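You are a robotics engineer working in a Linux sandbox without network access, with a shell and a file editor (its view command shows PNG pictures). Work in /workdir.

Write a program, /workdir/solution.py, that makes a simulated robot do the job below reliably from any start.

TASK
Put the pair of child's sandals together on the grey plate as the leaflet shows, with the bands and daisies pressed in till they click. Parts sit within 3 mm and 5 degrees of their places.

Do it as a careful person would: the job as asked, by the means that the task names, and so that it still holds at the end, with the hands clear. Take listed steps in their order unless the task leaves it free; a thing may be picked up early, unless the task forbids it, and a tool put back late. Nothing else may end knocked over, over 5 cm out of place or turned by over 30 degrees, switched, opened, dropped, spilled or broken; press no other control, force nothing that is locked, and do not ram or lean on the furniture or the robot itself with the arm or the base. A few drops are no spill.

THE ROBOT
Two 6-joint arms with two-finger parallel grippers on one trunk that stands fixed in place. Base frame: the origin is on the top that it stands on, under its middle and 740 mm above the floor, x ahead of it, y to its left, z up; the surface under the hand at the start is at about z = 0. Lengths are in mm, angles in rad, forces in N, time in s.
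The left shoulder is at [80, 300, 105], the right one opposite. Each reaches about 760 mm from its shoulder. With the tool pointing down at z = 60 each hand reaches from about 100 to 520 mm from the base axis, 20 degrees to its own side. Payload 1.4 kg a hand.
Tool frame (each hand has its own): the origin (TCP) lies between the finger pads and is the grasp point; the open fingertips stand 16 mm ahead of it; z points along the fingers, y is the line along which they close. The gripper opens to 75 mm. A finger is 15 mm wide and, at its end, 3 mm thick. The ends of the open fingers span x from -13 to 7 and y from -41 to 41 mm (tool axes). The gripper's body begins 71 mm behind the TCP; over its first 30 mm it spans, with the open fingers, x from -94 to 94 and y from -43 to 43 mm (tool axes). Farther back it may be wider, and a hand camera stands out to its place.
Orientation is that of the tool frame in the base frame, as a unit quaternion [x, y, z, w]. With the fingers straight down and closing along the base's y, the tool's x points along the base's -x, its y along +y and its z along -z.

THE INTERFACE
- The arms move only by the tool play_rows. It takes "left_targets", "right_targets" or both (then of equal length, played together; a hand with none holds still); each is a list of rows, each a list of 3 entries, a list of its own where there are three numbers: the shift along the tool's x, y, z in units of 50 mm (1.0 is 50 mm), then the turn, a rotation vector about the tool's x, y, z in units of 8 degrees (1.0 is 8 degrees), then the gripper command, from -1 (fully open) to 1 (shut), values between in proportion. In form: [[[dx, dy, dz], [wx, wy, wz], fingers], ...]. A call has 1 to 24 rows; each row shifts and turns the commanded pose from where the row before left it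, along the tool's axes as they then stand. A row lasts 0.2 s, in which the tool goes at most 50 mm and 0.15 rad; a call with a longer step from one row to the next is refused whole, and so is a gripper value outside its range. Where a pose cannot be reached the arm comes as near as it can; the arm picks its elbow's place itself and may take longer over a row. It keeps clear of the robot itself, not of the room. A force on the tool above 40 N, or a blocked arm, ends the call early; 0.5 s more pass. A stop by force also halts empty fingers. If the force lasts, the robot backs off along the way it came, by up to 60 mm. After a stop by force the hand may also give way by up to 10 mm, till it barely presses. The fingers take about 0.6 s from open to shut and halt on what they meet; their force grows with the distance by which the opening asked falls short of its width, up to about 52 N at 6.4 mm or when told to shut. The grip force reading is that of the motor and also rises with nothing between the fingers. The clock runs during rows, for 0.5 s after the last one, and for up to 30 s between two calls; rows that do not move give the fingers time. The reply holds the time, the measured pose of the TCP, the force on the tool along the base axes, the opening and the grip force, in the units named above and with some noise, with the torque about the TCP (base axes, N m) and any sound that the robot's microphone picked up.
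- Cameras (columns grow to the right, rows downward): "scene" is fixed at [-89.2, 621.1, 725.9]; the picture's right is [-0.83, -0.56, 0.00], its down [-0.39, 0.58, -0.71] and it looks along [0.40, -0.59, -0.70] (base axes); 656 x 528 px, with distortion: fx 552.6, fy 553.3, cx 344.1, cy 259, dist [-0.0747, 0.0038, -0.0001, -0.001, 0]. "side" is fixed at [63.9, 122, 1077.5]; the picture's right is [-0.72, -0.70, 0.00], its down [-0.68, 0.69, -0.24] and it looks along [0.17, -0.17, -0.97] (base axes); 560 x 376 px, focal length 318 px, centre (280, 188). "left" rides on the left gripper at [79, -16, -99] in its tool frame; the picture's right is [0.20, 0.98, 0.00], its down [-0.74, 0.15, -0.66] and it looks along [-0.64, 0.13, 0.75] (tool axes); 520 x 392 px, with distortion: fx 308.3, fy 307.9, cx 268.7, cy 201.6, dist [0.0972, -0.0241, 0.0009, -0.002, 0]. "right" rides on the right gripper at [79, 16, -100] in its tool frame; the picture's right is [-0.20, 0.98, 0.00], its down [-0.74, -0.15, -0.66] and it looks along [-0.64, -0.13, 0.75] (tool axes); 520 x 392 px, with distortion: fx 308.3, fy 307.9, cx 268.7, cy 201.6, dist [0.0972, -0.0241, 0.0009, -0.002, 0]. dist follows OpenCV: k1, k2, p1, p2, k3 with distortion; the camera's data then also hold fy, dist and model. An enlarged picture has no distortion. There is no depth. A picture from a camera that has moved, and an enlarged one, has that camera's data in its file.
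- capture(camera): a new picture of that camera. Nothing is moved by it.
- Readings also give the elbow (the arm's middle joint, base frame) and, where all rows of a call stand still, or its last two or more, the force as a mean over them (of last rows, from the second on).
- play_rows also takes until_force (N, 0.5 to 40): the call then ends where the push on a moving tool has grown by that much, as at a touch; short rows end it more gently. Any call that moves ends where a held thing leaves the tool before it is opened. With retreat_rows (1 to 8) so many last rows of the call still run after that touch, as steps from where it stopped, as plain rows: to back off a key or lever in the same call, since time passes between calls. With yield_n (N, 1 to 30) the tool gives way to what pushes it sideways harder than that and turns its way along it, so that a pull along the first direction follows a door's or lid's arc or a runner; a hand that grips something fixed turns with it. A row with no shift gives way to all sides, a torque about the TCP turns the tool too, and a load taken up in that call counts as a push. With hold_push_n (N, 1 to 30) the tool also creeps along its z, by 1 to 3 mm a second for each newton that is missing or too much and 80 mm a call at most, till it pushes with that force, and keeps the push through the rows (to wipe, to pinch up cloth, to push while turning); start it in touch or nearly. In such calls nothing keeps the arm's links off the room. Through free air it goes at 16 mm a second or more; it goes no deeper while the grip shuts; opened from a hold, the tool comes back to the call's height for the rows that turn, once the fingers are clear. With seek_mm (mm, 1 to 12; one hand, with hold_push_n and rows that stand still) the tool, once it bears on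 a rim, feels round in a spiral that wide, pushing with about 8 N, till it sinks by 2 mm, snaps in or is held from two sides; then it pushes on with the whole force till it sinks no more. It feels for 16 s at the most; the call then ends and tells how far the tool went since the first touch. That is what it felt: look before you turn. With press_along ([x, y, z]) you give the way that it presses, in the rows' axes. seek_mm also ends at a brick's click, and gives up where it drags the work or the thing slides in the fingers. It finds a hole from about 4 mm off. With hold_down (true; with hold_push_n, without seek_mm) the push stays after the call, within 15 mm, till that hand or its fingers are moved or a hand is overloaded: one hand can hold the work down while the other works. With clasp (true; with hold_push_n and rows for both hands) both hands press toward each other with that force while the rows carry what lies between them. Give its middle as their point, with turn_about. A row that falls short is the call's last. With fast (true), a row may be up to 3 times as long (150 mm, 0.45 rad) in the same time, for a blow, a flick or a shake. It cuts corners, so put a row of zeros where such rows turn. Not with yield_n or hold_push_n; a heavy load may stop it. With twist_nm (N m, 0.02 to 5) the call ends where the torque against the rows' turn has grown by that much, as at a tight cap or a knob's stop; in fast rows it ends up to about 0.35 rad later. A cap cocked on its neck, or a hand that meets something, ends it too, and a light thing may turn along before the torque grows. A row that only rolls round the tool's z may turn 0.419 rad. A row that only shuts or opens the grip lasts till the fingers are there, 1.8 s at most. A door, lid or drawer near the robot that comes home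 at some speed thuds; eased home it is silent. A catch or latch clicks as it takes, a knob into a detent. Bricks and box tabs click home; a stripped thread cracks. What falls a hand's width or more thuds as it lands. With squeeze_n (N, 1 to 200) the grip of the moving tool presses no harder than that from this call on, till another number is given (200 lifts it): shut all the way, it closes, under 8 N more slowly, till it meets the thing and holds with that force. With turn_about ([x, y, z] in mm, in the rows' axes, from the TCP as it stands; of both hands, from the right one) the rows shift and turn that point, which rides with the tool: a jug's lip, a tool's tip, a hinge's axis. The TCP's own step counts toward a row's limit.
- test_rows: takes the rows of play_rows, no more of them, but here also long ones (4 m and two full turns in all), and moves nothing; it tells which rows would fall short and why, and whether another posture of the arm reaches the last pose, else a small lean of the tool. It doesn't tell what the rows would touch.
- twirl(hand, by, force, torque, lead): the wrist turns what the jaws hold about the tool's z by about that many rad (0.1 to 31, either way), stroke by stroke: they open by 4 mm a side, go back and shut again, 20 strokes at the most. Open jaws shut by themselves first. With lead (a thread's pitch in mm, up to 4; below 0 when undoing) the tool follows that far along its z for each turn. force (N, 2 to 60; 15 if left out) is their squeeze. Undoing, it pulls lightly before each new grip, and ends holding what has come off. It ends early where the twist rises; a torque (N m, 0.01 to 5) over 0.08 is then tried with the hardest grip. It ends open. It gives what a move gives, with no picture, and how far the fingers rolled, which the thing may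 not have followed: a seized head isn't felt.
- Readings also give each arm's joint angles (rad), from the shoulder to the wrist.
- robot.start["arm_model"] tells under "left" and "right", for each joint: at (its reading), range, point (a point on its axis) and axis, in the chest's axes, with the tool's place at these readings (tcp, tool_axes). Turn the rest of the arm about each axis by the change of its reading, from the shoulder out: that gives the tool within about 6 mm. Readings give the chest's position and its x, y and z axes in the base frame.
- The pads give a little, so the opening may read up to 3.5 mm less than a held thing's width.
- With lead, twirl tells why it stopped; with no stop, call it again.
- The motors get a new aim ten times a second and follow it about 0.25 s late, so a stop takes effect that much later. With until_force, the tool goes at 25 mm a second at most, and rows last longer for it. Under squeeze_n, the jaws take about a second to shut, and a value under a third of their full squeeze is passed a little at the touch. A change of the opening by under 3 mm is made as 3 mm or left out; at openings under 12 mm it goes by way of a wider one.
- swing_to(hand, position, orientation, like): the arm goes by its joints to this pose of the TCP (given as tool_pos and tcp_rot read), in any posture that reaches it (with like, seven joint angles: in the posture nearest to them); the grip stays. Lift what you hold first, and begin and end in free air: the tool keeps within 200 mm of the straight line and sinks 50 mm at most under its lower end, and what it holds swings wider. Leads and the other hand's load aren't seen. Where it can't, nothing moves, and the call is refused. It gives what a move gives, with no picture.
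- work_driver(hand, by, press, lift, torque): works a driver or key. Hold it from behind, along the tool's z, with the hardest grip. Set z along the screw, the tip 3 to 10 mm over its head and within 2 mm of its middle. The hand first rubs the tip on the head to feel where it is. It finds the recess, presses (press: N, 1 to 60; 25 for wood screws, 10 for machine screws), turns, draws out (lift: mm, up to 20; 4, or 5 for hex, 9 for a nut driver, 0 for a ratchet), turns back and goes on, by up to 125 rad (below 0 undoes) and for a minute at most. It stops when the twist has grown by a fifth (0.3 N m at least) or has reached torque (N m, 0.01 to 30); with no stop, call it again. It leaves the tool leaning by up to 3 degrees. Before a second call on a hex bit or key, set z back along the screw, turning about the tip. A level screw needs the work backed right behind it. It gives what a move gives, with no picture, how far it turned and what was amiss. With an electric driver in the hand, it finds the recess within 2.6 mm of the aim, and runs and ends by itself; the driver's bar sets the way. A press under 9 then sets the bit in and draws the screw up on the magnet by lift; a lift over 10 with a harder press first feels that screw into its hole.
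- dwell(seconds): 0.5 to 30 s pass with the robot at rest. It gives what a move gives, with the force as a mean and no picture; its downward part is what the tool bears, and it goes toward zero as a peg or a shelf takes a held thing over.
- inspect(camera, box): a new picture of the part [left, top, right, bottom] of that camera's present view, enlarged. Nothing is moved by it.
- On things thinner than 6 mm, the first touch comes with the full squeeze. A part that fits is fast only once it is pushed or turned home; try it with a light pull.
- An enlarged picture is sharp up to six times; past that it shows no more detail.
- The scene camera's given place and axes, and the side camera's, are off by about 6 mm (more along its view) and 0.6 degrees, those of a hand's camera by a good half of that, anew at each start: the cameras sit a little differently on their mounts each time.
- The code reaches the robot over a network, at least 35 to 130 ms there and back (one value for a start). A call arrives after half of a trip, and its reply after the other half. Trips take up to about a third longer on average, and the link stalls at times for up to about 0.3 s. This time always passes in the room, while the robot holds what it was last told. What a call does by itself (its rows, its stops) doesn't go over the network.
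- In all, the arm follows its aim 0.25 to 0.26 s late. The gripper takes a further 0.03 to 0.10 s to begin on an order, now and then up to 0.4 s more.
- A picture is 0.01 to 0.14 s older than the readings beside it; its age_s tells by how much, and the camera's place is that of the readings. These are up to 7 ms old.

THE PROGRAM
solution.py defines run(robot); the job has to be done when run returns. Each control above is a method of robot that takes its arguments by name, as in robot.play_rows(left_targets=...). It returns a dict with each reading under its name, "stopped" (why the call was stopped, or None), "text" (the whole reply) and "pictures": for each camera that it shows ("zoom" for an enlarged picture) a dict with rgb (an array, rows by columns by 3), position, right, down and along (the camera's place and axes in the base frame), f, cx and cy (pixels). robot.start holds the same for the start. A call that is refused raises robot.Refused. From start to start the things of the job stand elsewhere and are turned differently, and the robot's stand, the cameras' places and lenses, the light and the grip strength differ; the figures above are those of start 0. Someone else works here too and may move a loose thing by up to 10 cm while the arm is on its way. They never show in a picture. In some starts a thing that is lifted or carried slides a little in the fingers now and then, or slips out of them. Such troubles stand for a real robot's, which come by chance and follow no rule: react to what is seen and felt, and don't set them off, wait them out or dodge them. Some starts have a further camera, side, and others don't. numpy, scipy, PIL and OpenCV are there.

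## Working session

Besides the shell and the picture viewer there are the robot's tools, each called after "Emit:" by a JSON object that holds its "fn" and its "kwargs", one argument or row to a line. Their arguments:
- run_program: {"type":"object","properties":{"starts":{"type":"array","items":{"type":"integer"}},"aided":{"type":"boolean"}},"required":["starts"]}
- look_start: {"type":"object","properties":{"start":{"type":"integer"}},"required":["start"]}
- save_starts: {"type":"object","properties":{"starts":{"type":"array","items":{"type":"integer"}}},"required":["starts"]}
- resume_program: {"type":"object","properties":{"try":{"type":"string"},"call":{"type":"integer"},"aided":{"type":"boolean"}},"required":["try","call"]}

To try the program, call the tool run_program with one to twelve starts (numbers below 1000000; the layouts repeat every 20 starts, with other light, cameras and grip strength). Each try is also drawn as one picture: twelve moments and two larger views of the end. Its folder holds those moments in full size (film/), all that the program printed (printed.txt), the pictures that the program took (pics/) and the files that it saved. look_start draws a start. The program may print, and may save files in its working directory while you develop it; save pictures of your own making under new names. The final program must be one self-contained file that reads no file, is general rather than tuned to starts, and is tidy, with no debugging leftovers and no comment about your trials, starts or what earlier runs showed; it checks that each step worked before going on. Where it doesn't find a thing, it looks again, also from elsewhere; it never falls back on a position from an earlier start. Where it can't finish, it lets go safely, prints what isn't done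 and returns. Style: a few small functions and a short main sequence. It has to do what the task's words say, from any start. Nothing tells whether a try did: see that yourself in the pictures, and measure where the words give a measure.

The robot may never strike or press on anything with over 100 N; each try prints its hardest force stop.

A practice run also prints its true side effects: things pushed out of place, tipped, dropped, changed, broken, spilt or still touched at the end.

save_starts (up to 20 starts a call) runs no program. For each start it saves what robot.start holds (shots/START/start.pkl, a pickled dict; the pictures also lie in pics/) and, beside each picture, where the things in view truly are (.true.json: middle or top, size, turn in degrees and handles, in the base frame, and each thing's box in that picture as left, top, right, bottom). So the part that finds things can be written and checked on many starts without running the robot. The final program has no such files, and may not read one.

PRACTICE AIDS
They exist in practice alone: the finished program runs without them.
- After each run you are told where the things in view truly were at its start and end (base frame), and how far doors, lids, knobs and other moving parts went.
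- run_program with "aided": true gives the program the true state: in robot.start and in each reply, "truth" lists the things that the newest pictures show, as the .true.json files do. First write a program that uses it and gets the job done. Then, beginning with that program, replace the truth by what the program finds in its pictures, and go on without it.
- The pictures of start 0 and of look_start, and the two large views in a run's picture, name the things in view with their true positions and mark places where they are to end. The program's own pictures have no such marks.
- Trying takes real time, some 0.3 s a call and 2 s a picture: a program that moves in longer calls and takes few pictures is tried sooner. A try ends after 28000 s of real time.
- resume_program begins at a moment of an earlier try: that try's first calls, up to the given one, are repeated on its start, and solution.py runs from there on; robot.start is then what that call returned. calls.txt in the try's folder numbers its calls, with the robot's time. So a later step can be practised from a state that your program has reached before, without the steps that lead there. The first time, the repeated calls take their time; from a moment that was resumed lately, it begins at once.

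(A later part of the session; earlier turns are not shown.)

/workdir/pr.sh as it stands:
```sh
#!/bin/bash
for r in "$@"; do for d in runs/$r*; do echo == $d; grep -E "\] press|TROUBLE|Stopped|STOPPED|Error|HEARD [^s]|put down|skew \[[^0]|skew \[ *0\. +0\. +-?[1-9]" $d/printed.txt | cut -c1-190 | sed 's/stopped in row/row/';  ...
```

Emit:
{"fn": "run_program", "kwargs": {
  "starts": [10,5,14,15,16,18,19]
}}

```text
start 10: the program ran to its end; ended at 1149 s after 1024 calls; force stops 0; side effects: none; picture: runs/041_start10/film.png
truly, at the start (base frame, mm): sandal assembly plate middle [330.0, -75.0, 8.0], turned -90.0 degrees; left sandal tread middle [275.0, 54.0, 26.0], turned 42.0 degrees; left cork platform middle [323.0, 207.0, 23.0], turned 0.0 degrees; left footbed middle [323.0, 307.0, 19.0], turned 0.0 degrees; right sandal tread middle [269.0, -236.0, 26.0], turned -179.0 degrees; right cork platform middle [317.0, -365.0, 23.0], turned 3.0 degrees; right footbed middle [322.0, -465.0, 19.0], turned 3.0 degrees; instep band middle [478.0, 372.0, 13.0], turned -114.0 degrees; middle band middle [501.0, 103.0, 32.0], turned 0.0 degrees; left toe band middle [546.0, 220.0, 25.0], turned 86.0 degrees; daisy stud middle [462.0, 93.0, 15.0], turned -29.0 degrees; instep band middle [553.0, -469.0, 8.0], turned -166.0 degrees; middle band middle [490.0, -252.0, 32.0], turned 3.0 degrees; right toe band middle [495.0, -362.0, 31.0], turned 3.0 degrees; daisy stud middle [453.0, -300.0, 17.0], turned -92.0 degrees; right sandal parts board middle [359.0, -363.0, 11.0], turned -87.0 degrees
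truly, at the end (base frame, mm): sandal assembly plate middle [330.0, -75.0, 8.0], turned -90.0 degrees; left sandal tread middle [330.0, -24.0, 21.0], turned 0.0 degrees; left cork platform middle [330.0, -24.0, 21.0], turned 0.0 degrees; left footbed middle [330.0, -24.0, 31.0], turned 0.0 degrees; right sandal tread middle [332.0, -123.0, 21.0], turned -1.0 degrees; right cork platform middle [332.0, -123.0, 21.0], turned -1.0 degrees; right footbed middle [332.0, -123.0, 31.0], turned -1.0 degrees; instep band middle [323.0, -20.0, 51.0], turned 0.0 degrees; middle band middle [363.0, -23.0, 43.0], turned 0.0 degrees; left toe band middle [402.0, -26.0, 42.0], turned 1.0 degrees; daisy stud middle [402.0, -26.0, 64.0], turned -29.0 degrees; instep band middle [325.0, -127.0, 51.0], turned 179.0 degrees; middle band middle [365.0, -124.0, 43.0], turned -1.0 degrees; right toe band middle [404.0, -122.0, 43.0], turned 179.0 degrees; daisy stud middle [375.0, -136.0, 40.0], turned -148.0 degrees; duster middle [264.0, 455.0, 19.0], its own corners [[333.0, 500.0, 1.0], [312.0, 426.0, 18.0], [174.0, 404.0, 1.0], [177.0, 486.0, 11.0]], 24% lying open
59  | middle 0.86/122  | toe 0.85/102 
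[1001]    miss [ 0.7  4.9  9.8 -3.7 -0.4  2.5] 4.6
[1005]  refine 171 daisy 0.59/79 [-1.5, -0.1, -1.4, 1.4, 1.8, 0.2] | footbed 0.83/24 [1.4, 0.5, 1.2, -0.1, 1.0, -0.1] | instep 0.92/56  | middle 0.79/92  | toe 0.75/91 
[1005]    miss [-1.   5.1  7.3  2.2 -0.9  1. ] 5.4
[1007]    miss [-0.5  3.9  7.8  1.3  0.1  0.3] 4.0
[1009]    miss [ 0.1  2.9  8.   0.9 -0.1  0.4] 3.0
[1011]    miss [ 0.1  1.2  9.   0.4 -0.2  0. ] 1.3
[1012] HEARD pop
[1015] in None None
[1015]    miss [  4.9 -10.8   6.6  -3.5  -1.3  -1. ] 12.3
[1020]  refine 172 daisy 0.17/36 [-0.8, -0.7, 0.6, -1.1, 2.2, 1.0] | footbed 0.65/11 [-3.8, -0.5, -1.8, -0.3, -0.5, 0.6] | instep 0.12/2  | middle 0.79/111  | toe 0.87/104 
[1020]  refine 173 daisy 0.22/41 [-1.0, -0.4, 0.3, -0.8, 0.5, 1.8] | footbed 0.50/10 [-0.2, 0.2, -1.2, -0.2, -0.4, -0.1] | instep 0.12/2  | middle 0.90/120  | toe 0.81/98 
[1020] TROUBLE it is not where it should be None
Both sandals are put together.
.                                                                                                                                                                                                                                                                                                                                                                                                                                                                                                                                                                                                                                                                                                                                                                                                                                                                                                                                                                                                                                                                                                                                                                                                                                                                                                                                                                                                                                                                                                          
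clicks 8 troubles 2 errors 0 heard [(995, 'pop'), (1012, 'pop')]

start 5: the program ran to its end; ended at 2611 s after 2036 calls; force stops 0; side effects: none; picture: runs/041_start5/film.png
truly, at the start (base frame, mm): sandal assembly plate middle [267.0, -71.0, 8.0], turned -89.0 degrees; left sandal tread middle [188.0, 54.0, 25.0], turned 35.0 degrees; left cork platform middle [257.0, 211.0, 23.0], turned 1.0 degrees; left footbed middle [256.0, 311.0, 19.0], turned 1.0 degrees; right sandal tread middle [296.0, -215.0, 25.0], turned 7.0 degrees; right cork platform middle [274.0, -365.0, 23.0], turned 1.0 degrees; right footbed middle [275.0, -465.0, 19.0], turned 1.0 degrees; instep band middle [407.0, 365.0, 13.0], turned -132.0 degrees; middle band middle [436.0, 109.0, 32.0], turned 1.0 degrees; left toe band middle [545.0, 198.0, 8.0], turned 82.0 degrees; daisy stud middle [348.0, 69.0, 15.0], turned -19.0 degrees; instep band middle [463.0, -466.0, 20.0], turned -19.0 degrees; middle band middle [450.0, -258.0, 32.0], turned 1.0 degrees; right toe band middle [453.0, -415.0, 15.0], turned -40.0 degrees; daisy stud middle [394.0, -294.0, 15.0], turned 7.0 degrees; right sandal parts board middle [316.0, -365.0, 11.0], turned -89.0 degrees
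truly, at the end (base frame, mm): sandal assembly plate middle [267.0, -71.0, 8.0], turned -89.0 degrees; left sandal tread middle [267.0, -22.0, 21.0], turned 1.0 degrees; left cork platform middle [268.0, -22.0, 21.0], turned 2.0 degrees; left footbed middle [267.0, -22.0, 31.0], turned 2.0 degrees; right sandal tread middle [267.0, -121.0, 21.0], turned 1.0 degrees; right cork platform middle [267.0, -120.0, 21.0], turned 1.0 degrees; right footbed middle [267.0, -121.0, 31.0], turned 1.0 degrees; instep band middle [261.0, -18.0, 51.0], turned -178.0 degrees; middle band middle [301.0, -21.0, 43.0], turned 2.0 degrees; left toe band middle [340.0, -22.0, 42.0], turned 2.0 degrees; daisy stud middle [308.0, -30.0, 40.0], turned -138.0 degrees; instep band middle [261.0, -124.0, 51.0], turned 1.0 degrees; middle band middle [301.0, -120.0, 43.0], turned -179.0 degrees; right toe band middle [339.0, -117.0, 42.0], turned 1.0 degrees; daisy stud middle [394.0, -293.0, 15.0], turned 7.0 degrees; duster middle [214.0, 455.0, 19.0], its own corners [[283.0, 500.0, 1.0], [262.0, 426.0, 18.0], [124.0, 404.0, 1.0], [127.0, 486.0, 11.0]], 24% lying open
1] | instep 0.88/35  | middle 0.96/134  | toe 0.98/128 
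[1106]  refine 190 daisy 0.31/55 [-0.2, 1.2, 0.2, 0.1, 0.3, 0.4] | footbed 1.00/21 [-0.1, 0.0, 0.2, 0.0, 0.0, -0.0] | instep 0.82/33  | middle 0.96/134  | toe 0.98/137 
[1106] TROUBLE it is not where it should be None
[1108] way left 2
[1125] way left 2
[1128] way left 2
[1207] TROUBLE it is nowhere to be seen None
[1227] way left 2
[1231] way left 2
[1310] TROUBLE it is nowhere to be seen None
[1322] TROUBLE no grasp reaches it None
[1421] TROUBLE no grasp reaches it None
[1445] TROUBLE no grasp reaches it None
[1467] TROUBLE no grasp reaches it None
[1567] TROUBLE no grasp reaches it None
[1591] TROUBLE no grasp reaches it None
[1692] TROUBLE it is nowhere to be seen None
[1795] TROUBLE it is nowhere to be seen None
[1898] TROUBLE it is nowhere to be seen None
[2001] TROUBLE no grasp reaches it None
[2013] TROUBLE no grasp reaches it None
Stopped: the left daisy could not be set in: no grasp reaches it. Not done: left daisy, right daisy
.                                                                                                                                                                                                                                                                                                                                                                                                                                                                                                                                                                                                                                                                                                                                                                                                                                                                                                                                                                                                                                                                                                                                                                                                                                                                                                                                                                                                                                                                                                      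    
clicks 6 troubles 14 errors 0 heard []

start 14: the program ran to its end; ended at 1219 s after 1158 calls; force stops 0; side effects: none; picture: runs/041_start14/film.png
truly, at the start (base frame, mm): sandal assembly plate middle [257.0, 34.0, 8.0], turned -94.0 degrees; left sandal tread middle [208.0, 158.0, 25.0], turned -163.0 degrees; left cork platform middle [273.0, 307.0, 23.0], turned 0.0 degrees; left footbed middle [273.0, 407.0, 19.0], turned 0.0 degrees; right sandal tread middle [222.0, -133.0, 25.0], turned -22.0 degrees; right cork platform middle [256.0, -272.0, 23.0], turned -1.0 degrees; right footbed middle [255.0, -372.0, 19.0], turned -1.0 degrees; instep band middle [451.0, 418.0, 40.0], turned 0.0 degrees; middle band middle [435.0, 113.0, 8.0], turned 17.0 degrees; left toe band middle [489.0, 341.0, 21.0], turned 180.0 degrees; daisy stud middle [422.0, 311.0, 15.0], turned -135.0 degrees; instep band middle [455.0, -385.0, 21.0], turned 179.0 degrees; middle band middle [435.0, -170.0, 32.0], turned -1.0 degrees; right toe band middle [434.0, -279.0, 31.0], turned -1.0 degrees; daisy stud middle [383.0, -184.0, 15.0], turned 53.0 degrees; left sandal parts board middle [315.0, 308.0, 11.0], turned -90.0 degrees
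truly, at the end (base frame, mm): sandal assembly plate middle [257.0, 34.0, 8.0], turned -94.0 degrees; left sandal tread middle [260.0, 83.0, 21.0], turned -4.0 degrees; left cork platform middle [259.0, 83.0, 21.0], turned -4.0 degrees; left footbed middle [259.0, 83.0, 31.0], turned -4.0 degrees; right sandal tread middle [253.0, -14.0, 21.0], turned -4.0 degrees; right cork platform middle [254.0, -14.0, 21.0], turned -4.0 degrees; right footbed middle [253.0, -14.0, 31.0], turned -5.0 degrees; instep band middle [253.0, 87.0, 51.0], turned -4.0 degrees; middle band middle [293.0, 81.0, 43.0], turned -4.0 degrees; left toe band middle [332.0, 75.0, 42.0], turned -4.0 degrees; daisy stud middle [332.0, 75.0, 64.0], turned -153.0 degrees; instep band middle [247.0, -17.0, 51.0], turned -4.0 degrees; middle band middle [287.0, -17.0, 43.0], turned 175.0 degrees; right toe band middle [326.0, -18.0, 42.0], turned 175.0 degrees; daisy stud middle [326.0, -18.0, 64.0], turned 87.0 degrees; left sandal parts board middle [315.0, 308.0, 11.0], turned -90.0 degrees
2/76  | toe 1.00/34 
[1143] over [-0.66 -1.54  0.36  0.01  0.03 -0.12] [4.6, 3.8, 1.9]
[1144] press right [0.25 0.31 1.  ] 0.0 20 stopped in row 17 None [-3.17 -4.01 -4.26  0.94 -1.31 -0.07] [-1.7, -1.4, 5.9]
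[1147]  refine 202 daisy 0.98/121 [-0.2, -0.2, 0.3, -0.0, -0.2, 1.4] | footbed 1.00/38 [-0.5, -0.1, 0.0, -0.0, 0.1, 0.1] | instep 0.00/0  | middle 0.95/82  | toe 1.00/36 
[1150]  refine 203 daisy 0.97/111 [0.1, -0.2, 0.5, 0.1, 0.1, 0.2] | footbed 1.00/38 [0.3, 0.1, 0.4, -0.1, -0.0, -0.1] | instep 0.00/0  | middle 0.94/79  | toe 1.00/34 
[1152] over [-0.66 -0.09  0.22 -0.2   0.05  0.17] [-1.1, -0.7, 0.4]
[1153] HEARD snap
[1153] press right [0.25 0.31 1.  ] 0.0 22 stopped in row 17 snap [-1.07 -0.84 -4.04  0.98 -1.05  0.02] [-4.6, -3.3, 2.7]
[1156]  refine 204 daisy 0.98/121 [-0.2, -1.5, -1.0, -0.1, 0.2, -0.0] | footbed 1.00/37 [0.1, -1.1, -0.5, 0.0, 0.2, -0.1] | instep 0.00/0  | middle 0.95/80  | toe 0.97/35 
[1156]    miss [ 1.2  0.3  1.8 -0.   0.6  1.8] 1.1
Both sandals are put together.
.                                                                                                                                                                                                                                                                                                                                                                                                                                                                                                                                                                                                                                                                                                                                                                                                                                                                                                                                                                                                                                                                                                                                                                                                                                                                                                                                                                                                                                                                                                          
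clicks 8 troubles 0 errors 0 heard []

start 15: the program ran to its end; ended at 1242 s after 1117 calls; force stops 0; side effects: none; picture: runs/041_start15/film.png
truly, at the start (base frame, mm): sandal assembly plate middle [312.0, 128.0, 8.0], turned -95.0 degrees; left sandal tread middle [323.0, 307.0, 29.0], turned 0.0 degrees; left cork platform middle [323.0, 407.0, 23.0], turned 0.0 degrees; left footbed middle [323.0, 507.0, 19.0], turned 0.0 degrees; right sandal tread middle [306.0, -66.0, 29.0], turned 2.0 degrees; right cork platform middle [310.0, -166.0, 23.0], turned 2.0 degrees; right footbed middle [314.0, -266.0, 19.0], turned 2.0 degrees; instep band middle [497.0, 557.0, 20.0], turned 102.0 degrees; middle band middle [501.0, 303.0, 32.0], turned 0.0 degrees; left toe band middle [501.0, 413.0, 31.0], turned 0.0 degrees; daisy stud middle [462.0, 364.0, 17.0], turned -68.0 degrees; instep band middle [539.0, -123.0, 8.0], turned -160.0 degrees; middle band middle [483.0, -54.0, 32.0], turned 2.0 degrees; right toe band middle [465.0, -134.0, 16.0], turned -100.0 degrees; daisy stud middle [461.0, -274.0, 15.0], turned 96.0 degrees; duster middle [264.0, 655.0, 19.0], its own corners [[333.0, 700.0, 1.0], [312.0, 626.0, 18.0], [174.0, 604.0, 1.0], [177.0, 686.0, 11.0]], 24% lying open
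truly, at the end (base frame, mm): sandal assembly plate middle [312.0, 128.0, 8.0], turned -95.0 degrees; left sandal tread middle [316.0, 177.0, 21.0], turned -5.0 degrees; left cork platform middle [317.0, 177.0, 21.0], turned -4.0 degrees; left footbed middle [317.0, 177.0, 31.0], turned -4.0 degrees; right sandal tread middle [307.0, 79.0, 21.0], turned -5.0 degrees; right cork platform middle [308.0, 79.0, 21.0], turned -6.0 degrees; right footbed middle [307.0, 79.0, 31.0], turned -5.0 degrees; instep band middle [311.0, 182.0, 51.0], turned 175.0 degrees; middle band middle [350.0, 175.0, 43.0], turned 175.0 degrees; left toe band middle [389.0, 170.0, 42.0], turned -4.0 degrees; daisy stud middle [389.0, 170.0, 64.0], turned -91.0 degrees; instep band middle [301.0, 76.0, 51.0], turned -5.0 degrees; middle band middle [341.0, 75.0, 43.0], turned -5.0 degrees; right toe band middle [380.0, 74.0, 42.0], turned 175.0 degrees; daisy stud middle [380.0, 74.0, 64.0], turned 85.0 degrees; left sandal parts board middle [365.0, 409.0, 11.0], turned -90.0 degrees
9]  refine 177 daisy 0.94/241 [-0.3, -0.3, 0.8, -0.7, 0.4, 0.2] | footbed 1.00/34 [0.1, 0.1, 0.4, -0.1, -0.1, 0.0] | instep 0.00/0  | middle 0.95/146  | toe 0.97/116 
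[1099]    miss [-0.1  0.2  1.  -0.2  0.1  0.2] 0.2
[1106]  refine 178 daisy 0.92/115 [0.7, 0.4, 0.5, -0.5, 0.2, 0.1] | footbed 1.00/37 [0.6, -0.4, -0.4, 0.0, 0.2, -0.0] | instep 0.00/0  | middle 1.00/90  | toe 1.00/42 
[1109]  refine 179 daisy 0.94/119 [0.3, 0.9, 0.1, -0.2, 0.0, 0.0] | footbed 1.00/35 [0.1, 0.5, 0.2, -0.1, 0.1, 0.2] | instep 0.00/0  | middle 1.00/87  | toe 1.00/40 
[1111] over [ 0.13 -0.14  1.5   0.15 -0.33  0.15] [-0.9, 0.1, 1.5]
[1112] HEARD snap
[1112] press left [ 0.29 -0.29  1.  ] 0.0 20 stopped in row 16 snap [-1.36  1.08 -4.2  -0.96 -1.22  0.29] [-6.0, 2.1, 2.4]
[1115]  refine 180 daisy 0.93/118 [0.1, 1.2, -0.9, 0.3, -0.0, 0.4] | footbed 1.00/36 [-0.1, 0.5, -0.4, 0.0, 0.1, 0.2] | instep 0.00/0  | middle 0.98/89  | toe 0.98/41 
[1115]    miss [ 0.3 -1.   1.7  0.2  0.4  0.3] 1.1
Both sandals are put together.
.                                                                                                                                                                                                                                                                                                                                                                                                                                                                                                                                                                                                                                                                                                                                                                                                                                                                                                                                                                                                                                                                                                                                                                                                                                                                                                                                                                                                                                                                                                          
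clicks 8 troubles 2 errors 0 heard []

start 16: the program ran to its end; ended at 1127 s after 989 calls; force stops 0; side effects: none; picture: runs/041_start16/film.png
truly, at the start (base frame, mm): sandal assembly plate middle [280.0, 75.0, 8.0], turned -90.0 degrees; left sandal tread middle [273.0, 257.0, 29.0], turned 0.0 degrees; left cork platform middle [273.0, 357.0, 23.0], turned 0.0 degrees; left footbed middle [273.0, 457.0, 19.0], turned 0.0 degrees; right sandal tread middle [196.0, -82.0, 26.0], turned -172.0 degrees; right cork platform middle [273.0, -207.0, 23.0], turned 0.0 degrees; right footbed middle [273.0, -307.0, 19.0], turned 0.0 degrees; instep band middle [431.0, 548.0, 8.0], turned 102.0 degrees; middle band middle [437.0, 231.0, 16.0], turned 83.0 degrees; left toe band middle [487.0, 351.0, 9.0], turned -104.0 degrees; daisy stud middle [411.0, 362.0, 15.0], turned -34.0 degrees; instep band middle [446.0, -359.0, 20.0], turned 74.0 degrees; middle band middle [451.0, -103.0, 32.0], turned 0.0 degrees; right toe band middle [465.0, -242.0, 22.0], turned -19.0 degrees; daisy stud middle [355.0, -81.0, 15.0], turned -132.0 degrees; left sandal parts board middle [315.0, 358.0, 11.0], turned -90.0 degrees
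truly, at the end (base frame, mm): sandal assembly plate middle [280.0, 75.0, 8.0], turned -90.0 degrees; left sandal tread middle [279.0, 126.0, 21.0], turned 1.0 degrees; left cork platform middle [279.0, 126.0, 21.0], turned 1.0 degrees; left footbed middle [279.0, 126.0, 31.0], turned 1.0 degrees; right sandal tread middle [281.0, 25.0, 21.0], turned 0.0 degrees; right cork platform middle [280.0, 25.0, 21.0], turned -1.0 degrees; right footbed middle [280.0, 25.0, 31.0], turned -1.0 degrees; instep band middle [273.0, 130.0, 51.0], turned -179.0 degrees; middle band middle [313.0, 127.0, 43.0], turned -179.0 degrees; left toe band middle [352.0, 125.0, 42.0], turned 1.0 degrees; daisy stud middle [352.0, 125.0, 64.0], turned 152.0 degrees; instep band middle [274.0, 21.0, 51.0], turned 180.0 degrees; middle band middle [314.0, 24.0, 43.0], turned 0.0 degrees; right toe band middle [353.0, 26.0, 42.0], turned -1.0 degrees; daisy stud middle [353.0, 26.0, 64.0], turned -151.0 degrees; left sandal parts board middle [315.0, 358.0, 11.0], turned -90.0 degrees
 0.1
[970]  refine 160 daisy 0.97/249 [-0.0, 0.7, 0.4, -0.3, 0.3, -0.1] | footbed 0.95/40 [0.0, 0.6, 0.1, 0.1, -0.1, 0.1] | instep 0.94/32  | middle 0.96/128  | toe 0.98/162 
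[970]    miss [-0.1  0.1  1.1 -0.1  0.1 -0.4] 0.1
[978]  refine 161 daisy 0.90/112 [0.6, 0.2, 0.9, -0.7, 0.0, -0.1] | footbed 0.77/27 [0.6, -0.4, 0.6, -0.1, 0.0, 0.1] | instep 0.00/0  | middle 0.99/91  | toe 0.98/42 
[981]  refine 162 daisy 0.90/113 [0.5, 0.8, 0.1, -0.2, 0.1, 0.0] | footbed 0.78/28 [0.4, 0.3, -0.2, 0.0, 0.0, 0.2] | instep 0.00/0  | middle 1.00/88  | toe 1.00/40 
[983] over [-0.45 -0.48  0.73  0.02 -0.42 -0.19] [0.6, -0.3, 0.9]
[984] HEARD snap
[984] press left [ 0.27 -0.21  1.  ] 0.0 20 stopped in row 17 snap [-0.63  1.44 -3.41 -0.67 -1.01  0.09] [-4.9, 2.9, 2.1]
[987]  refine 163 daisy 0.92/117 [-0.6, 0.9, -1.1, 0.0, 0.1, 0.0] | footbed 0.74/25 [-0.8, 0.3, -0.3, 0.0, 0.2, 0.1] | instep 0.00/0  | middle 0.99/89  | toe 0.98/40 
[987]    miss [ 0.8  0.9  1.2 -0.5  0.8 -0.9] 1.1
Both sandals are put together.
.                                                                                                                                                                                                                                                                                                                                                                                                                                                                                                                                                                                                                                                                                                                                                                                                                                                                                                                                                                                                                                                                                                                                                                                                                                                                                                                                                                                                                                                                                                          
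clicks 8 troubles 0 errors 0 heard []

start 18: the program ran to its end; ended at 1042 s after 902 calls; force stops 0; side effects: none; picture: runs/041_start18/film.png
truly, at the start (base frame, mm): sandal assembly plate middle [280.0, -75.0, 8.0], turned -90.0 degrees; left sandal tread middle [273.0, 107.0, 29.0], turned 0.0 degrees; left cork platform middle [273.0, 207.0, 23.0], turned 0.0 degrees; left footbed middle [273.0, 307.0, 19.0], turned 0.0 degrees; right sandal tread middle [262.0, -255.0, 29.0], turned 2.0 degrees; right cork platform middle [267.0, -355.0, 23.0], turned 2.0 degrees; right footbed middle [271.0, -455.0, 19.0], turned 2.0 degrees; instep band middle [451.0, 318.0, 40.0], turned 0.0 degrees; middle band middle [437.0, 56.0, 16.0], turned 90.0 degrees; left toe band middle [457.0, -55.0, 8.0], turned -105.0 degrees; daisy stud middle [400.0, 158.0, 21.0], turned -90.0 degrees; instep band middle [459.0, -517.0, 13.0], turned -86.0 degrees; middle band middle [440.0, -243.0, 32.0], turned 2.0 degrees; right toe band middle [445.0, -353.0, 31.0], turned 2.0 degrees; daisy stud middle [391.0, -300.0, 21.0], turned -88.0 degrees; right sandal parts board middle [308.0, -354.0, 11.0], turned -88.0 degrees
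truly, at the end (base frame, mm): sandal assembly plate middle [280.0, -75.0, 8.0], turned -90.0 degrees; left sandal tread middle [280.0, -24.0, 21.0], turned 0.0 degrees; left cork platform middle [279.0, -24.0, 21.0], turned 0.0 degrees; left footbed middle [279.0, -25.0, 31.0], turned 0.0 degrees; right sandal tread middle [280.0, -125.0, 21.0], turned 0.0 degrees; right cork platform middle [280.0, -125.0, 21.0], turned 0.0 degrees; right footbed middle [280.0, -125.0, 31.0], turned 0.0 degrees; instep band middle [273.0, -20.0, 51.0], turned -180.0 degrees; middle band middle [313.0, -23.0, 43.0], turned 0.0 degrees; left toe band middle [352.0, -26.0, 42.0], turned 0.0 degrees; daisy stud middle [352.0, -26.0, 64.0], turned -29.0 degrees; instep band middle [274.0, -129.0, 51.0], turned 180.0 degrees; middle band middle [314.0, -125.0, 43.0], turned -180.0 degrees; right toe band middle [352.0, -123.0, 42.0], turned 0.0 degrees; daisy stud middle [352.0, -123.0, 64.0], turned 148.0 degrees; duster middle [214.0, 455.0, 19.0], its own corners [[283.0, 500.0, 1.0], [262.0, 426.0, 18.0], [124.0, 404.0, 1.0], [127.0, 486.0, 11.0]], 24% lying open
  refine 149 daisy 0.90/217 [0.5, -0.4, 1.0, -0.8, 0.5, -2.2] | footbed 0.92/46 [-0.1, -0.1, 0.9, -0.1, -0.1, -0.1] | instep 0.00/0  | middle 0.98/118  | toe 0.96/162 
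[884]    miss [-0.2  0.1  1.  -0.2 -0.2 -2.2] 0.2
[891]  refine 150 daisy 0.91/113 [0.1, -0.8, 0.5, 1.3, -0.3, 0.4] | footbed 0.78/29 [-0.4, -0.5, -0.1, 0.1, 0.4, 0.4] | instep 0.00/0  | middle 1.00/85  | toe 1.00/38 
[894]  refine 151 daisy 0.93/112 [0.1, -1.0, -0.1, 0.2, 0.2, 0.0] | footbed 0.76/29 [0.3, -0.3, -0.1, 0.1, 0.2, -0.3] | instep 0.00/0  | middle 1.00/82  | toe 1.00/35 
[896] over [ 0.04  0.2   0.63  0.14 -0.23  0.03] [-0.4, -0.1, 1.5]
[897] HEARD snap
[897] press right [0.38 0.29 1.  ] 0.0 20 stopped in row 15 snap [-1.03 -0.44 -3.02  0.82 -1.39  0.02] [-3.4, -1.9, 4.1]
[900]  refine 152 daisy 0.94/116 [0.5, -1.5, -0.1, -0.0, -0.2, -0.3] | footbed 0.76/29 [0.7, -0.6, 0.3, 0.0, 0.1, -0.1] | instep 0.00/0  | middle 1.00/84  | toe 1.00/37 
[900]    miss [ 1.6  0.5  2.1 -0.   1.4 -2. ] 1.5
Both sandals are put together.
.                                                                                                                                                                                                                                                                                                                                                                                                                                                                                                                                                                                                                                                                                                                                                                                                                                                                                                                                                                                                                                                                                                                                                                                                                                                                                                                                                                                                                                                                                                          
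clicks 8 troubles 1 errors 0 heard []

start 19: the program ran to its end; ended at 934 s after 841 calls; force stops 0; side effects: none; picture: runs/041_start19/film.png
truly, at the start (base frame, mm): sandal assembly plate middle [271.0, 135.0, 8.0], turned -92.0 degrees; left sandal tread middle [273.0, 307.0, 29.0], turned 0.0 degrees; left cork platform middle [273.0, 407.0, 23.0], turned 0.0 degrees; left footbed middle [273.0, 507.0, 19.0], turned 0.0 degrees; right sandal tread middle [273.0, -57.0, 29.0], turned 0.0 degrees; right cork platform middle [273.0, -157.0, 23.0], turned 0.0 degrees; right footbed middle [273.0, -257.0, 19.0], turned 0.0 degrees; instep band middle [446.0, 548.0, 20.0], turned -98.0 degrees; middle band middle [451.0, 303.0, 32.0], turned 0.0 degrees; left toe band middle [499.0, 433.0, 8.0], turned 71.0 degrees; daisy stud middle [400.0, 358.0, 21.0], turned -90.0 degrees; instep band middle [484.0, -336.0, 8.0], turned -64.0 degrees; middle band middle [451.0, -53.0, 32.0], turned 0.0 degrees; right toe band middle [451.0, -163.0, 31.0], turned 0.0 degrees; daisy stud middle [409.0, -52.0, 15.0], turned -123.0 degrees; left sandal parts board middle [315.0, 408.0, 11.0], turned -90.0 degrees
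truly, at the end (base frame, mm): sandal assembly plate middle [271.0, 135.0, 8.0], turned -92.0 degrees; left sandal tread middle [271.0, 185.0, 21.0], turned -2.0 degrees; left cork platform middle [272.0, 185.0, 21.0], turned -2.0 degrees; left footbed middle [271.0, 184.0, 31.0], turned -2.0 degrees; right sandal tread middle [269.0, 86.0, 21.0], turned -2.0 degrees; right cork platform middle [269.0, 86.0, 21.0], turned -2.0 degrees; right footbed middle [268.0, 86.0, 31.0], turned -2.0 degrees; instep band middle [266.0, 188.0, 51.0], turned 178.0 degrees; middle band middle [305.0, 184.0, 43.0], turned -2.0 degrees; left toe band middle [344.0, 180.0, 42.0], turned -2.0 degrees; daisy stud middle [344.0, 180.0, 64.0], turned 86.0 degrees; instep band middle [263.0, 83.0, 51.0], turned 178.0 degrees; middle band middle [303.0, 85.0, 43.0], turned -2.0 degrees; right toe band middle [342.0, 86.0, 42.0], turned -2.0 degrees; daisy stud middle [342.0, 86.0, 64.0], turned -92.0 degrees; left sandal parts board middle [315.0, 408.0, 11.0], turned -90.0 degrees
] 0.4
[823]  refine 141 daisy 0.97/251 [-0.2, -0.2, 0.4, 0.4, -0.4, 0.4] | footbed 0.67/8 [-0.3, -0.2, 0.6, -0.1, 0.0, 0.0] | instep 1.00/16  | middle 0.96/111  | toe 0.97/181 
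[823]    miss [-0.4 -0.2  0.8 -0.6  0.   0.5] 0.5
[830]  refine 142 daisy 0.94/112 [0.4, 0.4, 0.7, -0.7, 0.5, -0.0] | footbed 0.46/16 [0.3, -0.2, 0.1, 0.1, 0.2, -0.0] | instep 0.00/0  | middle 1.00/92  | toe 1.00/44 
[833]  refine 143 daisy 0.91/111 [0.8, 0.8, 0.3, -0.2, 0.2, 0.0] | footbed 0.56/20 [0.6, 0.1, 0.2, 0.2, 0.1, 0.1] | instep 0.00/0  | middle 0.99/88  | toe 1.00/40 
[835] over [-0.52 -0.06 -0.21  0.03  0.07 -0.03] [-0.4, -1.2, 0.9]
[836] HEARD snap
[836] press left [ 0.29 -0.2   1.  ] 0.0 20 stopped in row 14 snap [-1.34  0.33 -3.4  -0.56 -0.82 -0.07] [-4.0, 1.7, 3.0]
[839]  refine 144 daisy 0.93/114 [0.7, 1.4, 0.1, -0.1, -0.2, 0.3] | footbed 0.61/22 [0.9, 0.8, 0.6, 0.1, 0.0, 0.2] | instep 0.00/0  | middle 1.00/92  | toe 1.00/40 
[839]    miss [ 1.4 -0.5  1.7  0.1  1.1  0.5] 1.4
Both sandals are put together.
.                                                                                                                                                                                                                                                                                                                                                                                                                                                                                                                                                                                                                                                                                                                                                                                                                                                                                                                                                                                                                                                                                                                                                                                                                                                                                                                                                                                                                                                                                                          
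clicks 8 troubles 0 errors 0 heard []
```

```bash
cd /workdir; ./pr.sh 041; sed -n '/checkpoint.*13, .daisy/,$p' runs/041_start10/printed.txt | cut -c1-230 | head -60
```

```text
== runs/041_start10
[144] put down [158. -49.   0.  -0.  -0. -96.]
[468] press left [ 0.21 -0.27  1.  ] 10.2 20 row 16 snap [-0.81  1.68 -3.29 -1.23 -1.07  0.01] [-4.8, 4.2, 2.3]
[561] press right [0.33 0.3  1.  ] 10.8 20 row 15 snap [-1.55  0.88 -2.91  0.77 -1.17  0.3 ] [-3.2, -2.1, 2.9]
[623] press left [ 0.23 -0.27  1.  ] 9.9 20 row 17 snap [-2.42  0.7  -2.72 -1.75 -1.6  -0.22] [-0.2, 1.0, 5.3]
[689] press right [0.3  0.18 1.  ] 10.5 20 row 14 snap [ 0.35  0.29 -2.71  0.43 -1.36  0.1 ] [-4.1, -1.6, 2.1]
[701] TROUBLE it is not where it should be None
[711] pick toe left left [-3.87 29.77  6.79] 3.15 tilt 19.0 at [543. 211.  14.  64.  91. -73.] skew [25.78  0.    0.  ] cost 0.55
[794] press right [0.29 0.32 1.  ] 5.1 20 row 19 snap [-1.04 -2.28 -2.17  2.04 -2.52 -0.14] [-4.9, -3.3, 0.7]
[856] press right [0.31 0.26 1.  ] 6.6 20 row 14 snap [ 0.86 -0.8  -2.63  0.47 -1.48  0.02] [-3.8, -3.1, 0.8]
[914] press right [0.27 0.28 1.  ] 0.0 20 row 19 snap [-1.57 -0.66 -3.77  2.49 -2.37  0.13] [-1.7, -1.4, 4.8]
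[995] HEARD pop
[1012] HEARD pop
[1020] TROUBLE it is not where it should be None
== runs/041_start14
[368] put down [314. 251.  16.  -0.  -0.  91.]
[551] press left [ 0.36 -0.38  1.  ] 10.1 20 row 13 snap [-2.02  1.03 -3.22 -1.06 -0.68  0.13] [-2.7, 2.9, 3.5]
[614] press right [0.19 0.44 1.  ] 9.2 20 row 15 snap [-0.4  -1.39 -3.78  1.02 -0.41  0.15] [-3.0, -3.6, 2.2]
[672] press right [0.2  0.32 1.  ] 9.2 20 row 14 snap [-2.46 -2.43 -3.19  0.56 -0.25  0.03] [-3.0, -3.8, 1.4]
[771] press left [ 0.33 -0.3   1.  ] 9.8 20 row 13 snap [-0.1   0.78 -1.57 -0.34 -1.25 -0.3 ] [-2.5, 3.3, 3.2]
[941] press left [ 0.35 -0.37  1.  ] 5.9 20 row 13 snap [-0.46  2.19 -2.41 -0.76 -1.13  0.21] [-2.9, 2.6, 3.0]
[1007] press right [0.25 0.32 1.  ] 6.7 20 row 15 snap [-0.98 -1.18 -2.89  1.42 -1.32  0.22] [-2.5, -2.7, 2.5]
[1081] press left [ 0.31 -0.26  1.  ] 0.0 20 row 16 snap [-0.84  1.11 -3.22 -0.81 -1.09  0.29] [-4.0, 3.2, 3.6]
[1144] press right [0.25 0.31 1.  ] 0.0 20 row 17 None [-3.17 -4.01 -4.26  0.94 -1.31 -0.07] [-1.7, -1.4, 5.9]
[1153] press right [0.25 0.31 1.  ] 0.0 22 row 17 snap [-1.07 -0.84 -4.04  0.98 -1.05  0.02] [-4.6, -3.3, 2.7]
== runs/041_start15
[229] TROUBLE row 5 (right hand): the held thing left the tool; the commanded pose is now the measured one None
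[591] press left [ 0.29 -0.25  1.  ] 10.8 20 row 14 snap [-1.52  1.74 -2.88 -0.92 -1.02  0.15] [-1.7, 1.4, 3.3]
[697] press left [ 0.3  -0.24  1.  ] 10.6 20 row 12 snap [-0.84  0.1  -2.23 -0.68 -0.76 -0.08] [-3.4, 1.2, 4.9]
[757] press left [ 0.31 -0.21  1.  ] 9.9 20 row 12 snap [-0.48  0.89 -3.16 -0.25 -0.69  0.15] [-3.1, 1.8, 3.0]
[826] press left [ 0.29 -0.22  1.  ] 10.1 20 row 13 snap [-0.47 -0.16 -2.57 -0.78 -0.66  0.06] [-3.2, 2.9, 2.3]
[885] press left [ 0.3  -0.18  1.  ] 6.9 20 row 13 snap [ 0.11 -0.21 -2.05 -0.36 -1.09 -0.06] [-4.5, 1.7, 1.7]
[976] press left [ 0.32 -0.31  1.  ] 6.9 20 row 16 snap [-0.12  0.5  -1.7  -1.1  -1.63 -0.09] [-4.3, 3.6, 2.1]
[1034] press left [ 0.32 -0.21  1.  ] 0.0 20 row 15 snap [-0.89  2.19 -4.17 -0.49 -1.15  0.26] [-5.5, 0.2, 3.8]
[1046] TROUBLE it is not where it should be None
[1056] pick daisy right right [0. 0. 3.] 22.9 tilt 12.0 at [ 421. -196.   12.  -19.  -32. -165.] skew [-8.91  0.   -8.91] cost 0.3
[1112] press left [ 0.29 -0.29  1.  ] 0.0 20 row 16 snap [-1.36  1.08 -4.2  -0.96 -1.22  0.29] [-6.0, 2.1, 2.4]
== runs/041_start16
[455] press left [ 0.33 -0.23  1.  ] 10.1 20 row 12 snap [ 0.   -0.24 -2.25 -0.54 -0.63 -0.17] [-2.8, 2.2, 4.2]
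[546] press left [ 0.27 -0.34  1.  ] 10.5 20 row 14 snap [-0.33  0.67 -2.02 -1.22 -0.91  0.3 ] [-2.8, 2.9, 1.7]
[632] press left [ 0.34 -0.2   1.  ] 10.5 20 row 11 snap [-0.14  0.63 -1.83 -0.3  -0.48  0.04] [-3.6, 2.0, 3.6]
[695] press left [ 0.27 -0.28  1.  ] 10.5 20 row 14 snap [-0.04  0.11 -2.04 -1.   -0.89  0.1 ] [-4.1, 3.4, 0.8]
[698] pick toe right right [ 2.18 16.82 18.9 ] 16.0 tilt 67.0 at [ 471. -241.   17.  -67.   21.  144.] skew [-12.61   0.     0.  ] cost 1.1547267173094906
[778] press left [ 0.27 -0.23  1.  ] 7.0 20 row 16 snap [-1.16  1.69 -2.8  -0.95 -1.14 -0.06] [-4.7, 3.9, 1.6]
[860] press left [ 0.34 -0.28  1.  ] 7.0 20 row 14 snap [ 0.48  1.34 -1.44 -1.15 -1.1   0.09] [-4.3, 1.5, 2.9]
[926] press left [ 0.29 -0.16  1.  ] 0.0 20 row 15 snap [-1.46 -0.22 -3.41 -0.59 -1.18  0.22] [-3.9, 2.4, 4.1]
[984] press left [ 0.27 -0.21  1.  ] 0.0 20 row 17 snap [-0.63  1.44 -3.41 -0.67 -1.01  0.09] [-4.9, 2.9, 2.1]
== runs/041_start18
[318] TROUBLE row 5 (right hand): the held thing left the tool; the commanded pose is now the measured one None
[431] press right [0.26 0.33 1.  ] 10.7 20 row 15 snap [ 0.01 -1.02 -3.22  0.9  -0.58 -0.07] [-3.1, -3.4, 2.0]
[517] press right [0.36 0.23 1.  ] 10.7 20 row 12 snap [-0.56 -0.67 -3.48  0.69 -0.78 -0.  ] [-3.1, -2.1, 4.1]
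[642] press right [0.26 0.26 1.  ] 10.7 20 row 15 snap [-0.22 -1.72 -3.54  0.84 -0.79 -0.27] [-3.8, -4.0, 2.3]
[700] press right [0.31 0.17 1.  ] 4.9 20 row 14 snap [-1.46  0.26 -2.38  0.87 -0.84  0.09] [-3.3, -1.8, 2.6]
[780] press right [0.28 0.25 1.  ] 6.1 20 row 15 snap [-0.49 -0.9  -1.97  0.69 -1.03  0.15] [-4.8, -3.6, 1.6]
[841] press right [0.27 0.21 1.  ] 0.0 20 row 16 snap [-0.79 -0.8  -3.84  1.07 -1.21 -0.06] [-3.4, -3.3, 1.9]
[897] press right [0.38 0.29 1.  ] 0.0 20 row 15 snap [-1.03 -0.44 -3.02  0.82 -1.39  0.02] [-3.4, -1.9, 4.1]
== runs/041_start19
[421] press left [ 0.29 -0.32  1.  ] 9.7 20 row 12 snap [-1.12  1.09 -2.39 -0.83 -0.75  0.2 ] [-3.3, 3.3, 2.9]
[424] pick instep left left [ 0.   0.  45.8] 16.0 tilt 71.0 at [462. 560.  13.  22. -66.  56.] skew [12.61  0.    0.  ] cost 0.4
[570] press left [ 0.24 -0.23  1.  ] 10.5 20 row 12 snap [ 1.12  1.16 -1.42 -0.6  -0.74  0.24] [-4.1, 2.1, 3.4]
[633] press left [ 0.27 -0.18  1.  ] 6.5 20 row 13 snap [-0.4   1.   -1.84 -0.49 -0.9  -0.2 ] [-4.3, 2.6, 2.5]
[723] press left [ 0.29 -0.2   1.  ] 5.7 20 row 12 snap [-0.69  1.57 -2.27 -0.13 -0.7  -0.01] [-4.0, 1.4, 5.0]
[778] press left [ 0.26 -0.18  1.  ] 0.0 20 row 13 snap [-0.84  0.73 -2.46 -0.6  -1.23 -0.03] [-3.4, 0.0, 3.8]
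[836] press left [ 0.29 -0.2   1.  ] 0.0 20 row 14 snap [-1.34  0.33 -3.4  -0.56 -0.82 -0.07] [-4.0, 1.7, 3.0]
== runs/041_start5
[395] put down [303. 229.  16.   0.   0.  87.]
[511] put down [303. 229.  16.   0.  -0.  87.]
[685] press right [0.27 0.39 1.  ] 9.5 20 row 14 snap [ 0.71 -1.83 -3.09  0.95 -0.83 -0.34] [-2.8, -3.9, 1.6]
[688] pick instep right right [  0.06 -26.96  10.65] 3.15 tilt 24.0 at [ 454. -484.   18.  -77.  -44.  -59.] skew [-12.61   0.     0.  ] cost 0.55
[787] press right [0.38 0.33 1.  ] 9.9 20 row 13 snap [-1.12 -0.75 -2.92  1.09 -0.59 -0.19] [-1.6, -2.1, 4.0]
[1063] press right [0.4  0.31 1.  ] 6.1 20 row 13 snap [-0.16 -1.49 -2.42  0.59 -1.29 -0.17] [-4.1, -2.0, 3.2]
[1106] TROUBLE it is not where it should be None
[1207] TROUBLE it is nowhere to be seen None
[1310] TROUBLE it is nowhere to be seen None
[1322] TROUBLE no grasp reaches it None
[1421] TROUBLE no grasp reaches it None
[1445] TROUBLE no grasp reaches it None
[1467] TROUBLE no grasp reaches it None
[1567] TROUBLE no grasp reaches it None
[1591] TROUBLE no grasp reaches it None
[1692] TROUBLE it is nowhere to be seen None
[1795] TROUBLE it is nowhere to be seen None
[1898] TROUBLE it is nowhere to be seen None
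[2001] TROUBLE no grasp reaches it None
[2013] TROUBLE no grasp reaches it None
Stopped: the left daisy could not be set in: no grasp reaches it. Not done: left daisy, right daisy
== checkpoint 916 (13, 'daisy', 'right') t=1046
[917] pick daisy right right [0. 0. 3.] 22.9 tilt 8.0 at [ 451. -298.   16.   10.   42.   50.] skew [0. 0. 0.] cost 0.0
[921]  refine 151 daisy 0.73/77 [0.2, -0.5, 1.7, 2.6, 2.4, -1.4]
[924]  refine 152 daisy 0.75/79 [-0.2, -1.1, -0.6, 0.2, 0.2, -0.2]
[926]   closing [ 1.77 -0.98  3.23  0.   -0.51  0.39]
[928] closed in [-0.02 -0.6   0.34  0.02  0.15 -0.07] None
[930] grip right width 22.8 for 22.9 force 26.5
[933]  refine 153 daisy 0.41/24 [-0.5, 0.1, -1.8, -2.9, 6.1, 0.9]
[933]  refine 154 daisy 0.76/45 [0.4, 0.2, -0.6, 0.2, 0.0, 0.2]
[940]  refine 155 daisy 0.66/93 [3.0, 0.8, 0.2, 0.0, 0.2, 1.4] | footbed 0.96/22 [-0.3, 1.3, -1.3, 0.2, 0.1, 0.2] | instep 0.89/51  | middle 0.99/79  | toe 0.93/132 
[940]    miss [ 0.6 -5.  30.9  0.3  1.1  1.8] 5.0
[944]  refine 156 daisy 0.58/78 [1.6, -0.2, 0.1, -0.2, 0.3, -0.1] | footbed 0.89/16 [0.8, 0.7, -0.6, -0.1, -0.2, 0.0] | instep 0.71/36  | middle 0.92/106  | toe 0.99/150 
[944]  refine 157 daisy 0.59/81 [0.3, 0.2, 0.2, -0.2, 0.2, 0.2] | footbed 0.94/17 [0.3, 0.1, -0.4, -0.1, -0.1, 0.0] | instep 0.75/38  | middle 0.89/104  | toe 0.99/151 
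[944]    miss [ 2.3 -0.1 22.4  3.9  2.  -1.7] 2.1
[948]  refine 158 daisy 0.53/73 [-0.0, 0.3, 1.6, -0.9, -1.6, -0.2] | footbed 0.75/15 [0.5, -0.4, 0.2, 0.2, -0.1, 0.1] | instep 0.86/54  | middle 0.85/115  | toe 0.81/105 
[948]    miss [-1.7  3.4  9.3 -1.1  0.5 -0.7] 3.7
[950]    miss [-1.4  2.4  8.6  0.2  0.2  0.2] 2.8
[952]    miss [-0.6  1.8  8.4  0.4  0.5  0.2] 2.0
[954]    miss [0.2 1.7 8.2 0.4 0.3 0.3] 1.8
[957] in stopped in row 3  None
[957]    miss [ 0.7  3.   9.   0.1 -0.7  0.6] 3.1
[959]  refine 159 daisy 0.50/70 [-0.1, 0.1, -0.2, 0.1, 1.0, 0.7] | footbed 0.90/18 [0.7, -2.3, 0.9, 0.0, 0.5, 1.1] | instep 0.86/61  | middle 0.82/113  | toe 0.86/103 
[959]    miss [ 0.5  5.4  8.5  0.5 -0.5  0.2] 5.5
[963]  refine 160 daisy 0.51/71 [-0.2, -0.4, -0.3, -1.8, 1.4, 0.5] | footbed 0.91/20 [-0.5, -0.2, -0.6, 0.0, -0.5, -0.0] | instep 0.88/56  | middle 0.92/103  | toe 0.88/112 
[963]    miss [ 2.   4.5 16.7  1.2  2.   0.7] 5.0
[967]  refine 161 daisy 0.45/61 [-0.7, 0.3, 0.4, 0.5, 0.7, -1.3] | footbed 0.87/20 [-0.0, -0.3, -0.2, 0.1, -0.1, -0.1] | instep 0.91/61  | middle 0.82/118  | toe 0.93/117 
[967]  refine 162 daisy 0.53/68 [0.4, 0.4, -0.0, -0.2, -0.4, -0.7] | footbed 0.86/18 [0.3, 0.3, -0.0, 0.1, 0.0, 0.1] | instep 0.93/63  | middle 0.91/128  | toe 0.89/108 
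[967]    miss [-1.5  3.9  8.2 -5.5  6.   3.2] 3.9
[969]    miss [-1.   2.8  9.4  0.9 -0.1  0.3] 3.0
[971]    miss [ 0.4  3.1  9.2  0.7 -0.1  0.6] 3.2
[973]    miss [ 0.7  2.4  8.9  0.6 -0.1  0.5] 2.6
[976] in stopped in row 3  None
[976]    miss [ 4.6  1.8 10.8 -0.2 -1.8  0.9] 5.1
[978]  refine 163 daisy 0.47/58 [0.1, 1.3, -0.1, 1.5, 0.4, 0.4] | footbed 0.18/4 [3.4, 1.2, 1.9, -0.2, 0.4, 0.0] | instep 0.31/21  | middle 0.53/61  | toe 0.60/71 
[978]  refine 164 daisy 0.56/53 [0.1, 0.1, 0.4, -0.0, -0.6, 0.9] | footbed 0.24/6 [-0.2, 0.1, 1.1, -0.2, 0.6, -0.1] | instep 0.33/22  | middle 0.57/72  | toe 0.88/103 
[978]    miss [ 2.9  5.6  9.9  4.2 -4.3 -0.9] 6.9
[982]  refine 165 daisy 0.59/70 [-0.8, -0.2, -0.8, 1.0, 0.2, 0.1] | footbed 0.76/19 [-2.2, 0.6, -1.5, 0.3, -0.5, -1.1] | instep 0.78/70  | middle 0.79/95  | toe 0.87/104 
[982]    miss [ 2.9  6.8 10.3  6.2 -3.5  0.5] 8.2
[986]  refine 166 daisy 0.58/75 [-0.8, -0.4, -1.0, 0.2, 1.0, -0.4] | footbed 0.76/16 [0.3, -0.6, 0.2, 0.1, -0.1, -0.2] | instep 0.79/55  | middle 0.85/120  | toe 0.84/108 
[986]    miss [ 2.1  6.8  7.9  2.6 -0.2  0.4] 7.4
[988]    miss [ 1.2  5.5  7.9  1.3 -0.   0.8] 5.8
[990]    miss [ 0.2  3.7  7.5  1.  -0.   0.7] 3.8
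[992]    miss [-0.1  2.3  8.4  0.5  0.   0.3] 2.3
[995] HEARD pop
[995] in stopped in row 3  pop
[995]    miss [ 3.   0.6 10.7 -0.3 -1.   0.5] 3.1
[997]  refine 167 daisy 0.49/56 [0.6, -0.2, 0.4, 0.0, 0.2, 0.1] | footbed 0.24/5 [3.2, -1.0, 0.7, -0.0, 0.0, 0.6] | instep 0.13/8  | middle 0.33/47  | toe 0.24/28 
[997]  refine 168 daisy 0.50/70 [0.1, 0.2, -0.1, 0.0, 1.4, -0.3] | footbed 0.17/4 [0.4, -0.3, 0.5, -0.1, 0.2, 0.4] | instep 0.19/12  | middle 0.35/52  | toe 0.38/44 
[997]    miss [ 2.4  3.5 12.1 -0.6 -4.1 -0.9] 4.4
[998] HEARD snap
[1001]  refine 169 daisy 0.53/59 [-0.1, 0.4, 0.8, -1.4, 1.7, 0.3] | footbed 0.83/24 [-2.6, 1.8, -0.1, 0.4, -0.1, -2.0] | instep 0.83/53  | middle 0.84/123  | toe 0.86/101 
[1001]  refine 170 daisy 0.51/72 [-0.2, -0.7, -0.4, -2.5, 0.6, 0.2] | footbed 0.84/16 [-0.1, -0.1, 0.3, 0.3, -0.1, 0.0] | instep 0.89/59  | middle 0.86/122  | toe 0.85/102 
[1001]    miss [ 0.7  4.9  9.8 -3.7 -0.4  2.5] 4.6
[1005]  refine 171 daisy 0.59/79 [-1.5, -0.1, -1.4, 1.4, 1.8, 0.2] | footbed 0.83/24 [1.4, 0.5, 1.2, -0.1, 1.0, -0.1] | instep 0.92/56  | middle 0.79/92  | toe 0.75/91 
[1005]    miss [-1.   5.1  7.3  2.2 -0.9  1. ] 5.4
[1007]    miss [-0.5  3.9  7.8  1.3  0.1  0.3] 4.0
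[1009]    miss [ 0.1  2.9  8.   0.9 -0.1  0.4] 3.0
[1011]    miss [ 0.1  1.2  9.   0.4 -0.2  0. ] 1.3
[1012] HEARD pop
[1015] in None None
```

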